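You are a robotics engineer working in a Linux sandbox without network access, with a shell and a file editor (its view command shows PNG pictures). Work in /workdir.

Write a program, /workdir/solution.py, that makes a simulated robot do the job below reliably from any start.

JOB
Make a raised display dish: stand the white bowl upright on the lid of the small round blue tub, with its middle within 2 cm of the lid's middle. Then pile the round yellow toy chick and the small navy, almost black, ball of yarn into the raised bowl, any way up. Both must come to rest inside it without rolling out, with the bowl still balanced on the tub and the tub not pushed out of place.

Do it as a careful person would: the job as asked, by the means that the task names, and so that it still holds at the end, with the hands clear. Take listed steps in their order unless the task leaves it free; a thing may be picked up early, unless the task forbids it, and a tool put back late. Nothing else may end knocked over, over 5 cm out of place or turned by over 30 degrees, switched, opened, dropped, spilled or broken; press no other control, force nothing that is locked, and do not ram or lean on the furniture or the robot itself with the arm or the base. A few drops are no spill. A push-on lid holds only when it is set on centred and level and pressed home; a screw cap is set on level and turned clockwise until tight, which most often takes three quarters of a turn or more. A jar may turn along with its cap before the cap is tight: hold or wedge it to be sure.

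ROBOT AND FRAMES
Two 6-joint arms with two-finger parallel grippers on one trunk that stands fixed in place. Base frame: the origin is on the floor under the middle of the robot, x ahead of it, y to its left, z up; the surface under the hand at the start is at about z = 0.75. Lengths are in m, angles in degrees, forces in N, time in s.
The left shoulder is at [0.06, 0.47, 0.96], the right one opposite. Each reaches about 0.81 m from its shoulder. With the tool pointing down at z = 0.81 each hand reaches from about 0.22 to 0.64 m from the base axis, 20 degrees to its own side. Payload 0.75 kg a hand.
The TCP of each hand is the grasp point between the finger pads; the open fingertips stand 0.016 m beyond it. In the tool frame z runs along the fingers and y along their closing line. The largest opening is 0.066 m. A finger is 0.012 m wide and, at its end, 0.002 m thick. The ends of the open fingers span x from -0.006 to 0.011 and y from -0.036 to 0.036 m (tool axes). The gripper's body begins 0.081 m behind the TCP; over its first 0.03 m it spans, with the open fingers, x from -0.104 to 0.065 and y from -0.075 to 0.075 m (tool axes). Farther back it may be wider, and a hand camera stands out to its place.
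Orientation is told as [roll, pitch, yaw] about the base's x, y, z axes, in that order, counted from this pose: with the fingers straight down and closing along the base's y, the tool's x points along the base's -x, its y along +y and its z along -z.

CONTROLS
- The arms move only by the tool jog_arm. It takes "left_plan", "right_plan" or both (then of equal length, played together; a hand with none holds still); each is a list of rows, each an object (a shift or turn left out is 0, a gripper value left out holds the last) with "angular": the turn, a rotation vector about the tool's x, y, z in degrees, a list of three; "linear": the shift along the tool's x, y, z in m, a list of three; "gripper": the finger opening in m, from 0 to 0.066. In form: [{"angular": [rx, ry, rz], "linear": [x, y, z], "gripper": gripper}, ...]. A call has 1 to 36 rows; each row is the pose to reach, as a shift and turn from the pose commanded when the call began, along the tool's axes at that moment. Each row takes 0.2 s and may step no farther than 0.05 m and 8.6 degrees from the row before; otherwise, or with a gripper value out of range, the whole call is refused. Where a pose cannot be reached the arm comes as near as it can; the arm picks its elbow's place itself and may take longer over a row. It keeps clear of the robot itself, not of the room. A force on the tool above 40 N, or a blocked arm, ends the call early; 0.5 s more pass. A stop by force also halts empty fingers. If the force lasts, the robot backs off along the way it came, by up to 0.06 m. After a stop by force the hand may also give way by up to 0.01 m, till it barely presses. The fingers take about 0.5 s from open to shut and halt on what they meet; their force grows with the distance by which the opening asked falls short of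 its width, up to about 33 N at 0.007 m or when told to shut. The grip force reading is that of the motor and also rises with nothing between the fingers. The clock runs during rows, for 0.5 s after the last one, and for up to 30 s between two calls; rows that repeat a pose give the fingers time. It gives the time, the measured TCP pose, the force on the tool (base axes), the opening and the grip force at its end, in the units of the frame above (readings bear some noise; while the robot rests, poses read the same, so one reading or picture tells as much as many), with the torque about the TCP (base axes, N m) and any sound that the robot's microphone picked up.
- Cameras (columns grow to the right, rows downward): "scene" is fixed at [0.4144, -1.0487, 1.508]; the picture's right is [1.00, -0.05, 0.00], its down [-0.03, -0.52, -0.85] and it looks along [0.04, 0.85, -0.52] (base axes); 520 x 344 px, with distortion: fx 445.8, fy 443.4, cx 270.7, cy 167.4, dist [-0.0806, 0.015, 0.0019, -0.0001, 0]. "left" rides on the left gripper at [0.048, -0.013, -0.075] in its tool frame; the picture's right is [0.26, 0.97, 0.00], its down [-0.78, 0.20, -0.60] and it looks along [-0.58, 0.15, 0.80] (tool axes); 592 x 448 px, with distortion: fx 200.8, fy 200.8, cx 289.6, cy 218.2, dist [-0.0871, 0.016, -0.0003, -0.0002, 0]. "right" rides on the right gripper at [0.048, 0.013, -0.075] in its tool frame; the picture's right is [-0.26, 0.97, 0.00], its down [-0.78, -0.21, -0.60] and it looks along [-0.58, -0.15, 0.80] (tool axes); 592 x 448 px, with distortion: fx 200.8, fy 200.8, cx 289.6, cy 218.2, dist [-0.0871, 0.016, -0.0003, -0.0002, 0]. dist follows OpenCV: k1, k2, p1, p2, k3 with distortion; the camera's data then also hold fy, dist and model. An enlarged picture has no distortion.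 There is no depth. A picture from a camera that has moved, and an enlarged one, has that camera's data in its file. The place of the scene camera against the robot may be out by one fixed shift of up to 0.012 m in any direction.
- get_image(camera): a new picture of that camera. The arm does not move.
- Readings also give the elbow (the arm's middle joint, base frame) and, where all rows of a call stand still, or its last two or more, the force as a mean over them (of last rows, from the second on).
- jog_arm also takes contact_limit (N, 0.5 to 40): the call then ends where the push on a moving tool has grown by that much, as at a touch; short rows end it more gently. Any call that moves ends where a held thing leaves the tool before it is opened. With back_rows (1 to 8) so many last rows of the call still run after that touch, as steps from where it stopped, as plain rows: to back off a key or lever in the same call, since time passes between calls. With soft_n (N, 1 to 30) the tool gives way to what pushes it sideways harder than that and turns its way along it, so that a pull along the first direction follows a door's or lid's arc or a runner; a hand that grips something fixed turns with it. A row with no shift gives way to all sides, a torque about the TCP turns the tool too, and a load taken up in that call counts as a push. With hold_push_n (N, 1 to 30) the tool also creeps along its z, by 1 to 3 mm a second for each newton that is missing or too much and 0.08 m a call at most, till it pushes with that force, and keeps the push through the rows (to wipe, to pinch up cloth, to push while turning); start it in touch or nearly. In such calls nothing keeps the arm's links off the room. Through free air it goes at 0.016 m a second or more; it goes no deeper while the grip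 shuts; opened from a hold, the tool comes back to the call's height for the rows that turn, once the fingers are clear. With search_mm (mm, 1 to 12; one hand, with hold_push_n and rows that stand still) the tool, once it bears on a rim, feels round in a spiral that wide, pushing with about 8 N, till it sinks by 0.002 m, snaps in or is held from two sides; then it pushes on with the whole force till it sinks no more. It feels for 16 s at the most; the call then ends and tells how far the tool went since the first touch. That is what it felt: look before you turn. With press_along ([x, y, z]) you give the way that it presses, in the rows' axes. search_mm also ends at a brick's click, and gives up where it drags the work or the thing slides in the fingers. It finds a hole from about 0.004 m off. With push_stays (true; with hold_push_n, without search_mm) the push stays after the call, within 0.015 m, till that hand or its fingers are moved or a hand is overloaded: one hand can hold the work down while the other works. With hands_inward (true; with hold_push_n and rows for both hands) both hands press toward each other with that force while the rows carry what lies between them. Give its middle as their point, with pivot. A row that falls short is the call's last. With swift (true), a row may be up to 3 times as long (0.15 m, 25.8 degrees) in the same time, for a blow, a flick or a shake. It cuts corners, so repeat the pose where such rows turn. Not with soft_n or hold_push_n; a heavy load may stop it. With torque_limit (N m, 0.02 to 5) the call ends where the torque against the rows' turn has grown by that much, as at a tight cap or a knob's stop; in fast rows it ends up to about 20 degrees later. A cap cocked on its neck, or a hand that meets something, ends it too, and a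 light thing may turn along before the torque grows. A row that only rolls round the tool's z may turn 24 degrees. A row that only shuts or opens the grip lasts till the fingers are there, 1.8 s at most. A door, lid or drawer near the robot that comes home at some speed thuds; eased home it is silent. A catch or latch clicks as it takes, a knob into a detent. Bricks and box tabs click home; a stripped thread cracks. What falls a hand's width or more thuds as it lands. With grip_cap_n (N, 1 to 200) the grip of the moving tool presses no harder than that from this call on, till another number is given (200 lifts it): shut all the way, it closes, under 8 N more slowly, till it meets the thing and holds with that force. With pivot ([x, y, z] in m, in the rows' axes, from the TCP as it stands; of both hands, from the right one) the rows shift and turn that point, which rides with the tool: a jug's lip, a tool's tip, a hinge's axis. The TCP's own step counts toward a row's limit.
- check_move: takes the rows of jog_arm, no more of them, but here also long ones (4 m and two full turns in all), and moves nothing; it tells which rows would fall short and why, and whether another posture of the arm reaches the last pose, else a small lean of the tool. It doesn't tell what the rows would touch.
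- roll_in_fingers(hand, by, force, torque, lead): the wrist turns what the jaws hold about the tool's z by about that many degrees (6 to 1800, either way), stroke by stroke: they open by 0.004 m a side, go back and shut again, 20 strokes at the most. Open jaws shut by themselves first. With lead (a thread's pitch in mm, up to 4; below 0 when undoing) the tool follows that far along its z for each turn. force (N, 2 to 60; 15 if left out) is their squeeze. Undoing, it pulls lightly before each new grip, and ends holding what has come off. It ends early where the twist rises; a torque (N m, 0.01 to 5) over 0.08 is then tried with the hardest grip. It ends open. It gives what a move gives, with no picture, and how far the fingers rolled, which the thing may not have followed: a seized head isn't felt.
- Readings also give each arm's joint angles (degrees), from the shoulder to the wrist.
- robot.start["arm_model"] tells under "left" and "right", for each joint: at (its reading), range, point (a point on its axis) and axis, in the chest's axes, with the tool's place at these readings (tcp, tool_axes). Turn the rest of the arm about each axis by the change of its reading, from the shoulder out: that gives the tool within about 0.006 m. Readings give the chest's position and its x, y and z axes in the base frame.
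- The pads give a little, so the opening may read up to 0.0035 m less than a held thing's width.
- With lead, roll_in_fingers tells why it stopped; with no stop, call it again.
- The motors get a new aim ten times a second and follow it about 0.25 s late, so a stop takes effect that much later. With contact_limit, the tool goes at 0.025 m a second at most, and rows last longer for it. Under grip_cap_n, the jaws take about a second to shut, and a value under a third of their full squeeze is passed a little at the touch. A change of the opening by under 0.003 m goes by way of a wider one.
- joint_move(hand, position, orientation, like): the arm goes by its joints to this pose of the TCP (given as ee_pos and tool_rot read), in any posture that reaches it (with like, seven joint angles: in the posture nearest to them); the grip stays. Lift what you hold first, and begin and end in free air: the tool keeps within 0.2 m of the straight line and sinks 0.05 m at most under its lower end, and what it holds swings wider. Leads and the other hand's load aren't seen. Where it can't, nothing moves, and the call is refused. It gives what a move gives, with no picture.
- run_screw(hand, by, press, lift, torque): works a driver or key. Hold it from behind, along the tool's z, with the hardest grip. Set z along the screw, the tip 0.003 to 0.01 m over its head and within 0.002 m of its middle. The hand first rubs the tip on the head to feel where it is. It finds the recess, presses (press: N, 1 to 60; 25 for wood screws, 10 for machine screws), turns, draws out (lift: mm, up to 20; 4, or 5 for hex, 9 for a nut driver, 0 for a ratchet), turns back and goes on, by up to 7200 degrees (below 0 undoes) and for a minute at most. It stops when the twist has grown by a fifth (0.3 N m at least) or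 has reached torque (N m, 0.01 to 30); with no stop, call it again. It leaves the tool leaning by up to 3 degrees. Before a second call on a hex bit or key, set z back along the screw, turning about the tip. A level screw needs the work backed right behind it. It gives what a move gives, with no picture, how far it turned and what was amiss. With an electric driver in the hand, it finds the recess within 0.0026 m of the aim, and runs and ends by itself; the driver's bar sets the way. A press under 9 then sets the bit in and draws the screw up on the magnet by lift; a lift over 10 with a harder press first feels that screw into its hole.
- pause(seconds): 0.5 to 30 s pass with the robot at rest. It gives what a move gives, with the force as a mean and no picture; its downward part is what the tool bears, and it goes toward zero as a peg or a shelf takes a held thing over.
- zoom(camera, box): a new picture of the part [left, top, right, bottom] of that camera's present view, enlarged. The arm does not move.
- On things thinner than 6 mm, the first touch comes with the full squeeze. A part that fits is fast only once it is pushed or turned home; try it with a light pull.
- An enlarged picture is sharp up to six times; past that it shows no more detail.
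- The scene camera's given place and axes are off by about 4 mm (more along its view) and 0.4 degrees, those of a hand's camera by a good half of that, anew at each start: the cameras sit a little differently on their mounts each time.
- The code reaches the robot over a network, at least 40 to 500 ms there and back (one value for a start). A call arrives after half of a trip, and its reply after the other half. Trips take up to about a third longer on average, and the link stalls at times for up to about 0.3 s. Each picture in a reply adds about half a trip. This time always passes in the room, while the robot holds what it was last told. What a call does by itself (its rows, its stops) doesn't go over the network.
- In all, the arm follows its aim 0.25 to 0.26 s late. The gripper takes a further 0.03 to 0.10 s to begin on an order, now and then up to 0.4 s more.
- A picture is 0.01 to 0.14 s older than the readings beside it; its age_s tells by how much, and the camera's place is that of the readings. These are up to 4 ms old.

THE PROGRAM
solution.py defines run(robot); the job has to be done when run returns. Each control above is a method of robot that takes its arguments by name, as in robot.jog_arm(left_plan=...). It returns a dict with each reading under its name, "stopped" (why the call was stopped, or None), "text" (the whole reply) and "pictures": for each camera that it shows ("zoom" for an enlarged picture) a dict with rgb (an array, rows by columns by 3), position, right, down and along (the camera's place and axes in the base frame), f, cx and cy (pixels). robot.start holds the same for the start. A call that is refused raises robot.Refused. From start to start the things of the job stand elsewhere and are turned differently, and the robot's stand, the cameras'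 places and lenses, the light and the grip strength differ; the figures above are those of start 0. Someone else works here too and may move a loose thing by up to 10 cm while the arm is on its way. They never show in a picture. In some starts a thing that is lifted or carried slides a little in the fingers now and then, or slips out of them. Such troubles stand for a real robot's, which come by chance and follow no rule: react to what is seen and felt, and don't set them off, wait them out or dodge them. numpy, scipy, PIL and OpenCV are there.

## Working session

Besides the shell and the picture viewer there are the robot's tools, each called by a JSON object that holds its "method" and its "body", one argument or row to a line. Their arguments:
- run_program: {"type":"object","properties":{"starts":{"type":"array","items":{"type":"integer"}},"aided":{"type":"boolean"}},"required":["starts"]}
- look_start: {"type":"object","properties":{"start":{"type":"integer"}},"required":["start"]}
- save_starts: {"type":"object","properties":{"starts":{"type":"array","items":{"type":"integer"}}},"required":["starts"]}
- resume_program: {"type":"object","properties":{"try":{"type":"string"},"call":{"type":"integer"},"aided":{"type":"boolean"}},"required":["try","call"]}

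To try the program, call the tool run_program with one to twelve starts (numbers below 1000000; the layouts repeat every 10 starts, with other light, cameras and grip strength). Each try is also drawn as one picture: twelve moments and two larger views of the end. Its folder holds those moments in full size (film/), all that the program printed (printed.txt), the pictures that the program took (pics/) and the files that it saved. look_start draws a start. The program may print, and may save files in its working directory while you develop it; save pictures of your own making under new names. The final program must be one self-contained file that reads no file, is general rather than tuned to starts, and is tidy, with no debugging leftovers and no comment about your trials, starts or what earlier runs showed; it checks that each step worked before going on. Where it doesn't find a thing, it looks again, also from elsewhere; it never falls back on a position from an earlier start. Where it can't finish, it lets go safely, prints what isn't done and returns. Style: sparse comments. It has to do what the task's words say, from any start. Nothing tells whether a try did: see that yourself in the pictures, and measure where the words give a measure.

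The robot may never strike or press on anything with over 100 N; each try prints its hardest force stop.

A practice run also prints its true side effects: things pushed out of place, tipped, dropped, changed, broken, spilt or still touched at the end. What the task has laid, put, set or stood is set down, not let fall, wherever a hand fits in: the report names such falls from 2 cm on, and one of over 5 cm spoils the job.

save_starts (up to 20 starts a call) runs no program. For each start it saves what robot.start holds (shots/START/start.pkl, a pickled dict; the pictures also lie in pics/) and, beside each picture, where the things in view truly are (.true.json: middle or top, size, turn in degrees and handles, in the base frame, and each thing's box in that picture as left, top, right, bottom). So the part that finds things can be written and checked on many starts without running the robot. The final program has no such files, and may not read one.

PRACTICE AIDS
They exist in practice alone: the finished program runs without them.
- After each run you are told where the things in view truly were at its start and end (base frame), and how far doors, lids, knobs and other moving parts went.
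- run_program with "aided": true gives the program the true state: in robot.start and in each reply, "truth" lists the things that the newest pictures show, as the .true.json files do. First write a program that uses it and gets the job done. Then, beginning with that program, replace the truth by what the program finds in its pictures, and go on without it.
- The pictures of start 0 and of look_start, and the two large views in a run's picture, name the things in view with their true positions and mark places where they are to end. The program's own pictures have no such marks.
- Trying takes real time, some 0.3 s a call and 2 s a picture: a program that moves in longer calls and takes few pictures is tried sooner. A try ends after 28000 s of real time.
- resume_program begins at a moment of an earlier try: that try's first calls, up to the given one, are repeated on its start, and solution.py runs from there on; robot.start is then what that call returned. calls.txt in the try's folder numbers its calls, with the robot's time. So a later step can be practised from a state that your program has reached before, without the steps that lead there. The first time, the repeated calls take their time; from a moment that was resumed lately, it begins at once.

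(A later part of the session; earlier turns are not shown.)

```bash
cd /workdir; cat src/e_job.py
```

```text
TOYS = ("chick", "ball")
# Where each thing sits in the tool's frame; the chick far out, so that the fingertips miss its square foot.
PAD = {"bowl": np.array([0.002, 0.0, -0.015]), "chick": np.array([0.002, 0.0, 0.005]), "ball": np.array([0.002, 0.0, 0.003])}
SQUEEZE = {"bowl": 200, "chick": 200, "ball": 12}
RELEASE = {"bowl": 0.036, "chick": 0.054, "ball": 0.058}
# The wrist gives under the bowl's weight, which the joints do not show.
SAG = 0.005
CARRY_HEIGHT = LID + HEIGHT["bowl"] + 0.04
TRAVEL_HEIGHT = 0.96
UNDONE = {"bowl": "the bowl is not centred on the tub's lid", "chick": "the chick is not in the raised bowl",
          "ball": "the ball of yarn is not in the raised bowl"}


class Hold:
    """A thing in a hand: where it was taken from, and its middle and axis in the tool's frame."""

    def __init__(self, arm, name, origin, p, tool):
        self.arm, self.name, self.origin, self.origin_tool = arm, name, origin, tool
        self.centre, self.axis = self.as_gripped = tool.T @ (origin - p), tool.T @ UP

    def gripped(self):
        return self.arm.width() > (0.015 if self.name in TOYS else 0.0006)

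    def measure(self, view):
        """Finds how far the thing has slid and swung between the pads."""
        p, tool = self.arm.pose()
        guesses, fits = itertools.product(np.arange(0, 0.026, 0.005), (0, -8, 8, -18, 18, -30, 30)), []
        for slide, swing in [(0, 0)] if self.name in TOYS else guesses:
            centre, axis = (tool @ turn([0, swing, 0]) @ part for part in self.as_gripped)
            centre = centre + slide * tool[:, 2]
            spins = np.array([0.7 * tool[:, 0], (4.0 if swing else 1.0) * tool[:, 1], 2.5 * axis])
            shifts = np.diag([0.003 if self.name in TOYS else 0.001, 0.001, 0.004]) @ tool.T
            play = np.block([[shifts, np.zeros((3, 2))], [np.radians(np.cross(spins, centre)), spins[:, :2]]])
            fit = view.refine(self.name, p + centre, axis, play.T @ play, p + centre)
            fits.append((fit.score - (0.05 if swing else 0), fit))
        score, fit = max(fits, key=lambda option: option[0])
        if score > 0.3:
            self.centre, self.axis = tool.T @ (fit.centre - p), tool.T @ fit.axis

    def place(self):
        p, tool = self.arm.pose()
        return p + tool @ self.centre

    def level_pose(self, centre, like=None):
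        """The hand's pose that has the thing upright at centre, and turned as by the tool axes given."""
        tool = self.arm.pose()[1] if like is None else like
        tool = turn(np.degrees(np.cross(tool @ self.axis, UP))) @ tool
        return centre - tool @ self.centre, tool

    def solid(self):
        return solid(self.name, self.place(), self.arm.pose()[1] @ self.axis)


class Job:
    def __init__(self, robot):
        self.link = Link(robot)
        self.arms = {side: Arm(self.link, side) for side in ("left", "right")}
        self.world = World(self.link, self.arms)
        self.handled = set()
        self.held = None
        self.mirages = []
        self.tries = dict.fromkeys(UNDONE, 8)

    def other(self, arm):
        return self.arms["right" if arm.side == "left" else "left"]

    # Finding out how things stand

    def spot(self, view, name, under=None):
        """Searches a view for a thing: all over the table, or on the thing that belongs under it."""
        world = self.world
        foot, reach = {None: (TABLE, 0.6), "tub": (LID, 0.045), "bowl": (LID + BOWL_FLOOR, 0.055)}[under]
        doubts = (0.0002, 0.05) if view.camera == "scene" else (0.012, 2.0 if name == "bowl" else 0.05)
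        sighting = view.find(name, at_height(world[under] if under else MIDDLE, foot + HEIGHT[name]), reach, *doubts)
        if sighting is None:
            return False
        if name in world.known and not under and sighting.score < 0.5 + min(0.25, 0.8 * apart(sighting.centre, world[name])):
            return False
        if under == "tub":
            sight = sighting.centre - view.eye
            behind = view.find(name, sighting.centre - HEIGHT["tub"] * sight / sight[2], 0.01, *doubts)
            if behind and behind.score > sighting.score and apart(behind.centre, world["tub"]) > 0.11:
                return False
        same_level = name in world.known and abs(world[name][2] - HEIGHT[name] - foot) < 0.02
        if same_level and world.absorb(view, name, sighting):
            return True
        may_lie_over = name in TOYS and name in self.handled
        world.assume(name, at_height(sighting.centre, foot + HEIGHT[name]), 0.2, 0.007 if may_lie_over else 0.001)
        return world.absorb(view, name, sighting)

    def inspect_dish(self):
        """The things that are seen piled up, by the scene camera or else from above."""
        world, found = self.world, set()
        if "bowl" in self.handled and "tub" in world.known:
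            for arm in (None, *self.nearest_arms(world["tub"])):
                view = self.peer(arm, world["tub"], 80) if arm else world.close_up(world["tub"] + 0.03 * UP)
                if self.spot(view, "bowl", "tub"):
                    found |= {"tub", "bowl"}
                found |= {toy for toy in TOYS if found and toy in self.handled and self.spot(view, toy, "bowl")}
                self.park_both()
                if found >= set(filter(self.raised, UNDONE)):
                    break
        return found

    def take_stock(self):
        """Finds all things anew, and looks from the hands for those that the scene camera does not show."""
        world = self.world
        piled = self.inspect_dish()
        missing = [name for name in HEIGHT if name not in piled]
        places = [world[name] for name in missing if name in world.known]
        places += [np.array([x, y, TABLE]) for y in (0.25, 0.01, -0.25) for x in (0.36, 0.6)]
        for place in (None, *places):
            if not missing:
                break
            if place is None:
                view = world.look("scene")
                for mirage in self.mirages:
                    view.hide(mirage[None], 0.035)
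            else:
                arm, other = self.nearest_arms(place)
                self.park(other)
                view = self.peer(arm, place, 80)
            if piled:
                missing = [name for name in missing if place is None or not self.spot(view, name, "bowl")]
                view.hide(*solid("bowl", world["bowl"]))
            missing = [name for name in missing if not self.spot(view, name)]
        world.known -= set(missing)
        self.park_both()

    def nearest_arms(self, place):
        return sorted(self.arms.values(), key=lambda arm: apart(arm.shoulder, place))

    def peer(self, arm, place, elevation, avoid=None):
        """A view of a place from an empty hand, from about that many degrees above the level."""
        outward, options = azimuth(place - arm.shoulder), []
        for rise, swing, distance in itertools.product(range(25, 81, 5), range(-45, 46, 15), (0.26, 0.3, 0.36, 0.42)):
            tool = aimed(outward + swing, 75 - rise, 0)
            eye = place + distance * (np.sin(np.radians(rise)) * UP - np.cos(np.radians(rise)) * heading(outward + swing))
            p = eye - tool @ arm.lens
            if p[2] > 0.97 or p[2] > 0.92 and apart(p, place) > 0.17:
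                crowding = 0 if avoid is None else max(0, 0.1 - arm.room(p, tool, avoid))
                options.append((abs(rise - elevation) / 10 + abs(swing) / 30 + 10 * distance + 100 * crowding, p, tool))
        self.travel(arm, *self.needed(self.cheapest(arm, options, OPEN), "no view can be had")[1:])
        return self.world.look(arm.side)

    def raised(self, name):
        return name in self.world.known and self.world[name][2] - HEIGHT[name] > LID - 0.02

    def done(self, name):
        if name == "bowl":
            return self.raised(name) and apart(self.world[name], self.world["tub"]) < 0.014
        return self.raised("bowl") and self.raised(name) and apart(self.world[name], self.world["bowl"]) < 0.065

    def seat(self):
        return at_height(self.world["tub"], LID + HEIGHT["bowl"])

    # Getting about

    def rise(self, arm, height=TRAVEL_HEIGHT):
        p, tool = arm.pose()
        if p[2] < height - 0.015:
            arm.move(*self.overhead(arm, at_height(p, height), tool))

    @staticmethod
    def overhead(arm, p, tool):
        """The pose, leaning out or in as far as is needed to reach it."""
        outward = np.cross(unit(at_height(p - arm.shoulder, 0)), UP)
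        for lean in sorted(range(-30, 50, 3), key=abs):
            leaning = turn(lean * outward) @ tool
            if arm.stretch(p, leaning) < arm.REACH - 0.005 and arm.strain(p, leaning) < 2:
                return p, leaning
        return p, tool

    def park(self, arm, others_pose=None):
        other = self.other(arm)
        for p in np.array([[0.15, 0.2 * arm.sign, 1.0], [0.32, 0.45 * arm.sign, 1.0]]):
            tool = aimed(azimuth(p - arm.shoulder), 0, 0)
            if arm.room(p, tool, other.body(*(others_pose or other.pose()))) > 0.05:
                break
        if norm(arm.pose()[0] - p) > 0.03:
            self.rise(arm)
            arm.move(p, tool, 0.2)

    def park_both(self):
        for arm in sorted(self.arms.values(), key=lambda arm: arm.sign * arm.pose()[0][1]):
            self.park(arm)

    def travel(self, arm, p, tool, height=TRAVEL_HEIGHT):
        other = self.other(arm)
        if arm.room(p, tool, other.body(*other.pose())) < 0.05:
            self.park(other, (p, tool))
        if apart(arm.pose()[0], p) > 0.03 or norm(rotvec(tool @ arm.pose()[1].T)) > 15:
            self.rise(arm, height)
            if p[2] < height - 0.015:
                arm.move(*self.overhead(arm, at_height(p, height), tool))
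        arm.move(p, tool)

    def withdraw(self, arm, height):
        p, tool = arm.pose()
        if p[2] < height:
            arm.move(*self.overhead(arm, p + (height - p[2]) * tool[:, 2] / tool[2, 2], tool), 0.08)

    # Choosing poses

    @staticmethod
    def needed(plan, complaint):
        if plan is None:
            raise Setback(complaint)
        return plan

    def cheapest(self, arm, options, width, without=None, lift=0.01):
        """The best of (cost, position, axes) that the hand can enter along its fingers and lift from."""
        hand, rated = np.vstack(arm.hand_parts(width)), []
        for cost, p, tool in options:
            stretch = max(arm.stretch(p, tool), arm.stretch(p - 0.05 * tool[:, 2], tool), arm.stretch(p + lift * UP, tool))
            if stretch < arm.REACH:
                rated.append((cost + 50 * max(0, stretch - 0.565), p, tool))
        best = None
        for cost, p, tool in sorted(rated, key=lambda option: option[0]):
            if best and cost >= best[0]:
                break
            points = p + hand @ tool.T
            # Furniture may stand beyond the working area, and at its far corners.
            cost += 8 * max(0, norm(points[:, :2], axis=1).max() - 0.66)
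            cost += 100 * max(0, np.minimum(points[:, 0] - 0.53, np.abs(points[:, 1]) - 0.335).max())
            gap = np.inf
            for back, up in ((0, 0), (0.025, 0), (0.05, 0), (0.075, 0), (0.1, 0), (0.1, 0.04), (0.1, 0.08)):
                if gap > 0.004:
                    gap = min(gap, self.world.clearance(points - back * tool[:, 2] + up * UP, without) - 0.1 * back)
            cost += 3 * (max(0, 0.015 - gap) / 0.011) ** 2
            if gap > 0.004 and (best is None or cost < best[0]):
                cost += max(arm.strain(p, tool), arm.strain(p + lift * UP, tool))
                best = (cost, p, tool) if cost < (best[0] if best else np.inf) else best
        return best

    @staticmethod
    def rim_grip(arm, centre, bearing):
        tool = aimed(bearing, WALL_LEAN, 90 * arm.sign)
        return centre - RIM_RADIUS * heading(bearing) - tool @ PAD["bowl"], tool

    def plan_grip(self, arm, name, centre):
        outward = azimuth(centre - arm.shoulder)
        if name == "bowl":
            options = [(abs(swing) / 60, *self.rim_grip(arm, centre, outward + swing)) for swing in range(-180, 180, 15)]
            return self.cheapest(arm, options, OPEN, name, CARRY_HEIGHT + 0.02 - centre[2])
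        tools = [(lean / 30 + abs(roll + swing) / 90 + abs(swing) / 200, aimed(outward + swing, lean, roll))
                 for lean in range(0, 61, 10) for swing in (range(-150, 181, 30) if lean else [0]) for roll in range(-90, 91, 15)]
        options = [(cost + 4 * abs(tool[2, 1]), self.off_table(centre - tool @ PAD[name]), tool) for cost, tool in tools]
        return self.cheapest(arm, options, OPEN, name)

    def plan_lay(self, arm, name, hold):
        """Where in the bowl to let go of a toy that sits at hold in the hand; the first leaves room for the second."""
        bowl = self.world["bowl"]
        outward = azimuth(bowl - arm.shoulder)
        others = [other for other in TOYS if other != name and self.done(other)]
        wish = bowl if others else bowl + 0.026 * heading(outward)
        tools = [(lean / 40 + abs(roll) / 120, aimed(outward, lean, roll)) for lean in range(0, 61, 5) for roll in range(-90, 91, 15)]
        options = []
        for out, bearing in [(0, 0), *itertools.product((0.009, 0.018, 0.026, 0.034), range(0, 360, 30))]:
            rest = LID + BOWL_FLOOR + 0.25 * max(0, out - 0.02) + HEIGHT[name]
            for fall in np.array([0, 0.004, 0.008, 0.012, 0.017, 0.025]) + (0.007 if name == "chick" else 0.003):
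                spot = at_height(bowl, rest + fall) + out * heading(outward + bearing)
                nudge = max([0] + [RADIUS[name] + RADIUS[other] + 0.003 - norm(spot - self.world[other]) for other in others])
                if nudge < 0.018:
                    awkward = (20 if others else 120) * apart(spot, wish) + (fall / 0.011) ** 2 + (nudge / 0.011) ** 2
                    options += [(cost + awkward, spot - tool @ hold, tool) for cost, tool in tools]
        return self.cheapest(arm, options, RELEASE[name], name)

    def plan_relay(self, name):
        """A free place on the table where either hand can get at a thing."""
        world, places = self.world, []
        for x, y in itertools.product(np.arange(0.29, 0.44, 0.035), np.arange(-0.08, 0.09, 0.04)):
            place = np.array([x, y, TABLE + HEIGHT[name]])
            room = min(apart(place, world[other]) - RADIUS.get(other, RIM_RADIUS) for other in world.known - {name})
            room -= RADIUS.get(name, RIM_RADIUS)
            if room > 0.01:
                places.append((max(apart(place, arm.shoulder) for arm in self.arms.values()) + 2 * max(0, 0.09 - room), place))
        for _, place in sorted(places, key=lambda option: option[0])[:8]:
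            if all(self.plan_grip(arm, name, place) for arm in self.arms.values()):
                return place
        return None

    @staticmethod
    def off_table(p):
        return at_height(p, max(p[2], TABLE + 0.021))

    # Handling

    def watch(self, arm, name):
        """Checks from the hand that the thing is still where the hand is heading."""
        view = self.world.look(arm.side)
        self.world.confirm(view, self.world.known - {name})
        moved = self.world.follow(view, name)
        if moved is None:
            self.mirages.append(self.world[name])
            raise Setback(f"the {name} is not where it was")
        return moved < 0.012

    def pick(self, arm, name):
        world = self.world
        for _ in range(5):
            _, p, tool = self.needed(self.plan_grip(arm, name, world[name]), f"the {arm.side} hand cannot get at the {name}")
            grip = p - world[name]
            self.travel(arm, *self.overhead(arm, p - 0.1 * tool[:, 2], tool))
            if arm.width() < OPEN - 0.003:
                arm.fingers(OPEN)
            if self.close_in(arm, name, grip, tool):
                break
            self.withdraw(arm, world[name][2] + 0.07)
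        else:
            raise Setback(f"the {name} does not stay in place")
        self.handled.add(name)
        self.held = Hold(arm, name, world[name], world[name] + grip, tool)
        arm.fingers(0.0, rows=4, grip_cap_n=SQUEEZE[name])
        if name == "chick" and arm.width() > 0.044 and world[name][2] > TABLE + HEIGHT[name] - 0.003:
            # It hangs by the corners of its foot: take it higher up.
            arm.fingers(OPEN, rows=4)
            arm.move(arm.pose()[0] + 0.004 * UP, tool, 0.03)
            arm.fingers(0.0, rows=4)
        self.check_grip()
        if name in TOYS:
            self.withdraw(arm, arm.pose()[0][2] + 0.04)
        else:
            arm.move(*self.held.level_pose(at_height(world[name], CARRY_HEIGHT)), 0.08)
            world.drift(arm.side, 1)

    def close_in(self, arm, name, grip, tool):
        for back in (0.055, 0.0):
            if not self.watch(arm, name):
                return False
            arm.settle(self.off_table(self.world[name] + grip) - back * tool[:, 2], tool, within=0.004 if back else 0.003)
        if not self.watch(arm, name):
            return False
        goal = self.off_table(self.world[name] + grip)
        if norm(arm.pose()[0] - goal) > 0.004:
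            arm.settle(goal, tool)
        return True

    def check_grip(self):
        if not self.held.gripped():
            raise Setback(f"the {self.held.name} is not in the hand")

    def measure_hold(self):
        hold = self.held
        view = self.world.look(hold.arm.side)
        self.check_grip()
        hold.measure(view)
        view.hide(*hold.solid())
        self.world.confirm(view, self.world.known - {hold.name})
        return view

    def let_go(self, rest_height):
        hold, self.held = self.held, None
        self.world.assume(hold.name, at_height(hold.place(), rest_height), *((0.03, 0.007) if hold.name in TOYS else (0.01, 0.001)))
        hold.arm.fingers(max(RELEASE[hold.name], hold.arm.width() + 0.012), rows=4)
        self.withdraw(hold.arm, hold.arm.pose()[0][2] + 0.07)
        self.world.drift(hold.arm.side, 1)
        return self.world.look(hold.arm.side)

    def carry_bowl(self, place, like):
        hold = self.held
        for _ in range(3):
            self.measure_hold()
            if hold.place()[2] > CARRY_HEIGHT - 0.008:
                break
            hold.arm.move(*hold.level_pose(at_height(hold.place(), CARRY_HEIGHT)), 0.08)
        hold.arm.move(*hold.level_pose(at_height(place, CARRY_HEIGHT), like), 0.1)

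    def lower_bowl(self, place):
        hold = self.held
        place = place + SAG * unit(at_height(hold.place() - hold.arm.pose()[0], 0))
        for _ in range(4):
            self.measure_hold()
            if apart(hold.place(), place) < 0.005 and hold.place()[2] < place[2] + 0.022:
                break
            hold.arm.move(*hold.level_pose(place + 0.015 * UP), 0.05)
        hold.arm.lower(*hold.level_pose(place), 0.025)
        return self.let_go(place[2])

    def set_on_table(self, place, tool):
        hold = self.held
        if hold.name == "bowl":
            if apart(hold.place(), place) > 0.02:
                self.carry_bowl(place, tool)
            return self.lower_bowl(place)
        self.travel(hold.arm, place - tool @ (hold.centre + 0.05 * UP), tool)
        self.measure_hold()
        hold.arm.lower(self.off_table(place - tool @ hold.centre), tool, 0.04)
        return self.let_go(place[2])

    # The steps of the job

    def bring(self, name):
        """Takes a thing to its place, or to where the other hand can, if that is much better placed for it."""
        world, arms = self.world, self.arms.values()
        self.tries[name] -= 1
        if not world.known >= {"tub", "bowl", name}:
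            self.tries[name] -= 2
            raise Setback("not found: " + ", ".join(sorted(set(HEIGHT) - world.known)))
        grips = {arm: self.plan_grip(arm, name, world[name]) for arm in arms}
        ends = {arm: self.plan_lay(arm, name, PAD[name]) if name in TOYS else self.plan_grip(arm, name, self.seat()) for arm in arms}
        ways = [(grips[giver][0] + ends[taker][0] + (0 if giver is taker else 3.0), giver, taker)
                for giver in arms for taker in arms if grips[giver] and ends[taker]]
        for _, giver, taker in sorted(ways, key=lambda way: way[0]):
            place = None if giver is taker else self.plan_relay(name)
            if giver is taker or place is not None:
                break
        else:
            self.mirages.append(world[name])
            raise Setback(f"no arm can bring the {name} to its place")
        if place is None and name == "bowl":
            return self.raise_bowl(giver)
        self.park(self.other(giver))
        self.pick(giver, name)
        if place is None:
            view = self.lay()
        else:
            tool = self.needed(self.plan_grip(giver, name, place), f"there is no room to pass the {name} on")[2]
            view = self.set_on_table(at_height(place, min(place[2], world[name][2])), tool)
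        world.confirm(view, world.known - {name})
        self.needed(world.follow(view, name, 0.06), f"the {name} is not seen where it was put")

    def raise_bowl(self, arm):
        world, watcher = self.world, self.other(arm)
        swept = np.vstack([arm.body(*self.plan_grip(arm, "bowl", place)[1:]) for place in (world["bowl"], self.seat())])
        world.confirm(self.peer(watcher, world["tub"], 25, swept), world.known)
        self.pick(arm, "bowl")
        for _ in range(3):
            self.carry_bowl(world["tub"], self.needed(self.plan_grip(arm, "bowl", self.seat()), "the tub is out of reach")[2])
            if self.tub_shift(watcher) < 0.012:
                break
        else:
            raise Setback("the tub does not stay in place")
        seen = world.confirm(self.lower_bowl(self.seat()), ["bowl"])
        self.park(arm)
        for view in (world.look(watcher.side), world.close_up(world["tub"] + 0.03 * UP)):
            seen |= world.confirm(view, ["bowl"])
            view.hide(*solid("bowl", world["bowl"]))
            if view.camera == watcher.side:
                world.follow(view, "tub", 0.03)
        if not seen:
            raise Setback("the bowl did not stay on the lid")

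    def tub_shift(self, watcher):
        for camera in (watcher.side, "scene"):
            view = self.world.look(camera)
            view.hide(*self.held.solid())
            shift = self.world.follow(view, "tub")
            if shift is not None:
                return shift
        raise Setback("the tub is not seen under the bowl")

    def lay(self):
        world, hold, arm = self.world, self.held, self.held.arm
        self.measure_hold()
        for _ in range(3):
            planned_for = hold.centre
            _, p, tool = self.needed(self.plan_lay(arm, hold.name, hold.centre), "the hand does not fit into the bowl")
            spot = p - world["bowl"]
            above = world["bowl"][2] + 0.06
            self.travel(arm, *self.overhead(arm, p + (above - p[2]) * tool[:, 2] / tool[2, 2], tool), above)
            view = self.measure_hold()
            if norm(hold.centre - planned_for) < 0.005:
                break
        if view.refine("bowl", world["bowl"], UP, standing(0.004, 2.0, 0.006), world["bowl"]).score < 0.32:
            if not world.confirm(world.close_up(world["tub"] + 0.03 * UP), ["bowl"]):
                raise Setback("the bowl is not where it was")
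        arm.settle(world["bowl"] + spot - 0.025 * tool[:, 2], tool, within=0.004)
        arm.lower(world["bowl"] + spot, tool, 0.03)
        return self.let_go(LID + BOWL_FLOOR + HEIGHT[hold.name])

    def free_hands(self):
        """Sets down what a hand still holds, and draws both hands back."""
        hold = self.held
        if hold and hold.gripped():
            self.set_on_table(hold.origin, hold.origin_tool)
        elif hold:
            self.world.assume(hold.name, at_height(hold.place(), TABLE + HEIGHT[hold.name]), 0.2, 0.007)
            self.held = None
        for arm in self.arms.values():
            self.withdraw(arm, min(arm.pose()[0][2] + 0.06, 0.92))
        self.park_both()
        for arm in self.arms.values():
            if arm.width() < 0.03:
                arm.fingers(OPEN)

    def work(self):
        """Does the job; returns the parts of it that are left."""
        world, pictures = self.world, self.link.state["pictures"]
        view = world.view("scene", pictures["scene"])
        unsure = not all([self.spot(view, name) for name in HEIGHT])
        for side in self.arms:
            world.confirm(world.view(side, pictures[side]), world.known)
        for _ in range(36):
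            try:
                if unsure:
                    self.free_hands()
                    self.take_stock()
                due = [name for name in UNDONE if not self.done(name) and self.tries[name] > 0
                       and (name == "bowl" or self.raised("bowl"))]
                if unsure and not due:
                    break
                unsure = not due
                if due:
                    self.bring(due[0])
            except Setback as setback:
                print(f"Setback: {setback}")
                unsure = True
        return [name for name in UNDONE if not self.done(name)]


def run(robot):
    left = Job(robot).work()
    print("Not done: " + "; ".join(UNDONE[name] for name in left) if left else "Done.")
```

```bash
cd /workdir; cat my/ed.py; cat my/hooks.py | head -80; cat my/s.py; awk 'length>120 {print FILENAME": "FNR": "length}' src/*.py; ls runs | tail -5
```

```text
def sub(f,*pairs):
    f='/workdir/'+f
    s=open(f).read()
    for a,b in pairs:
        assert s.count(a)==1,(f,a,s.count(a))
        s=s.replace(a,b)
    open(f,'w').write(s)
def between(f,a,b,new):
    f='/workdir/'+f
    s=open(f).read();i=s.index(a);k=s.index(b,i+1) if b else len(s)
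    open(f,'w').write(s[:i]+new+s[k:])


import pickle,sys,time,traceback
np.set_printoptions(precision=4,suppress=True,linewidth=200)
class D:
    log=[];sb=0;best=0;truth={};out=None;job=None;views=[]
def say(*a): print(*a,file=D.out,flush=True)
def mm(v): return '['+' '.join('%.0f'%x for x in np.array(v)*1000)+']'
def dg(v): return '['+' '.join('%.1f'%x for x in v)+']'
def tp(n):
    t=[v for k,v in D.truth.items() if k.endswith(n)]
    if not t:return None
    return np.array(t[0]['centre'])+UP*{'bowl':.0293,'tub':.038,'chick':.006,'ball':0.0005}[n],t[0].get('tilt')
def where():
    f=sys._getframe(2);o=[]
    while f:
        if isinstance(f.f_locals.get('self'),Job) and f.f_code.co_name not in('work','<listcomp>','mh','lg'):o.append(f.f_code.co_name)
        f=f.f_back
    return '/'.join(o[:2][::-1])
_call=Link.call
def call(self,control,**kw):
    r=_call(self,control,**kw)
    for x in r.get('truth') or []:D.truth[x['name']]=x
    D.log.append(dict(name=control,kw=kw,res=r,truth=dict(D.truth),state={k:v for k,v in self.state.items() if k!='pictures'}))
    extra=[l for l in r['text'].split('\n') if not l.startswith(('left','right','chest','clock','stops so'))]
    if control=='jog_arm' and (extra or r['stopped']):say('  !!',len(D.log)-1,r['stopped'],extra)
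    return r
Link.call=call
_move=Arm.move
def move(self,p,tool=None,*a,**k):
    w=where()
    try:_move(self,p,tool,*a,**k)
    finally:
        q,Q=self.pose();s=self.link.state;h=self.side
        say(len(D.log)-1,'MOVE',w,h[0],s['clock'],mm(q),'err',mm(q-p),'lean %.0f'%np.degrees(np.arccos(-Q[2,2])),'F',dg(s[h+'_ft_force']),'w',s[h+'_width'])
Arm.move=move
_fing=Arm.fingers
def fing(self,*a,**k):
    _fing(self,*a,**k);s=self.link.state;h=self.side
    say(len(D.log)-1,'GRIP',h[0],s['clock'],mm(self.pose()[0]),a,'w',s[h+'_width'],s[h+'_grasp_force'],'F',dg(s[h+'_ft_force']))
Arm.fingers=fing
_view=World.view
def view(self,camera,picture):
    v=_view(self,camera,picture);v.n=len(D.log)-1;v.dbg=picture['rgb'].copy();D.last=v;D.best=0
    v.dbg[...,2]=np.where(v.clear<.5,np.minimum(v.dbg[...,2].astype(int)+40,255),v.dbg[...,2])
    D.views.append((v.n,camera,v.dbg));say(v.n,'LOOK',where(),camera)
    D.log[-1].setdefault('world',dict(mean=self.mean.copy(),cov=self.cov.copy(),known=set(self.known)))
    return v
World.view=view
_abs=World.absorb
def absorb(self,view,name,s,*a,**k):
    b=self[name];ok=_abs(self,view,name,s,*a,**k);t=tp(name)
    for q in view.project(outline(name,s.centre,s.axis,view.eye)[0])[::3]:cv2.circle(view.dbg,q.round().astype(int).tolist(),1,(0,255,0) if ok else (255,0,0),-1)
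    say('     ',name,'ok' if ok else 'REJ','%.2f %.2f'%(s.score,s.seen),'inn',mm(s.centre-b),'->',mm(self[name]),dg(np.degrees(s.axis[:2])) if name=='bowl' else '',*(('TRUE err',mm(self[name]-t[0]),'tilt',t[1]) if t else ()))
    return ok
World.absorb=absorb
_mh=Job.measure_hold
def mh(self,*a,**k):
    r=_mh(self,*a,**k);h=self.held;p,T=h.arm.pose();t=tp(h.name);c=p+T@h.centre
    v=D.last
    for q in v.project(outline(h.name,c,T@h.axis,v.eye)[0])[::3]:cv2.circle(v.dbg,q.round().astype(int).tolist(),1,(255,255,0),-1)
    D.log[-1]['hold']=(h.name,h.centre,h.axis)
    say('      HOLD',h.name,'%.2f'%D.best,mm(h.centre),dg(np.degrees(h.axis[:2])),'tilt',dg(np.degrees((T@h.axis)[:2])),'at',mm(c),*(('TRUE err',mm(c-t[0]),'tilt',t[1]) if t else ()))
    return r
Job.measure_hold=mh
_rt=View.rate
def rt(self,name,*a):
    s=_rt(self,name,*a)
    if D.job.held and name==D.job.held.name:D.best=max(D.best,s.score)
    return s
View.rate=rt
_lg=Job.let_go
def lg(self,*a,**k):
    n=self.held.name;b=tp(n);r=_lg(self,*a,**k);t=tp(n)
    if t:say('      LET GO',n,'true shift',mm(t[0]-b[0]),'tilt',b[1],t[1],'to tub',mm(t[0]-tp('tub')[0]),'tub',mm(tp('tub')[0]))
    return r
Job.let_go=lg
_si=Setback.__init__
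def si(self,*a):
    _si(self,*a);say('  SETBACK',*a);D.sb+=1
import sys,re
for d in sys.argv[1:]:
    o=[]
    for l in open(d+'/trace.txt'):
        if m:=re.search(r'^(\d+) GRIP (\w).*\(0.0,\) w (\S+)',l):o.append('#%s%s w%.0f'%(m[1],m[2],float(m[3])*1000))
        elif m:=re.search(r'LET GO (\w+) true shift \[\S+ \S+ (\S+)\] tilt (\S+) (\S+) to tub (\[.*?\])',l):o.append(f'{m[1]} dz{m[2]} {m[5]}|')
        elif m:=re.search(r'SETBACK (.*)',l):o.append('<'+('SLIP' if 'left the tool' in l else m[1][:70])+'>')
        elif m:=re.search(r'(\w+) REJ (\S+) \S+ inn (\[.*?\])',l):o.append(f'REJ {m[1]} {m[2]} {m[3]}')
        elif 'inspect_dish/peer' in l and 'LOOK' in l:o.append('PEER')
        elif 'take_stock/peer' in l and 'LOOK' in l:o.append('SEARCH')
    print(d.split('/')[-1],*o)
src/c_view.py: 28: 121
src/c_view.py: 39: 123
src/c_view.py: 83: 127
src/c_view.py: 177: 121
src/c_view.py: 178: 124
src/d_world.py: 113: 125
src/e_job.py: 3: 125
src/e_job.py: 77: 125
src/e_job.py: 138: 122
src/e_job.py: 215: 123
src/e_job.py: 244: 121
src/e_job.py: 247: 130
src/e_job.py: 248: 121
src/e_job.py: 257: 134
src/e_job.py: 263: 126
src/e_job.py: 277: 127
src/e_job.py: 302: 125
src/e_job.py: 331: 122
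src/e_job.py: 354: 132
src/e_job.py: 401: 133
src/e_job.py: 429: 126
016_start43
016_start44
016_start45
016_start47
016_start48
```

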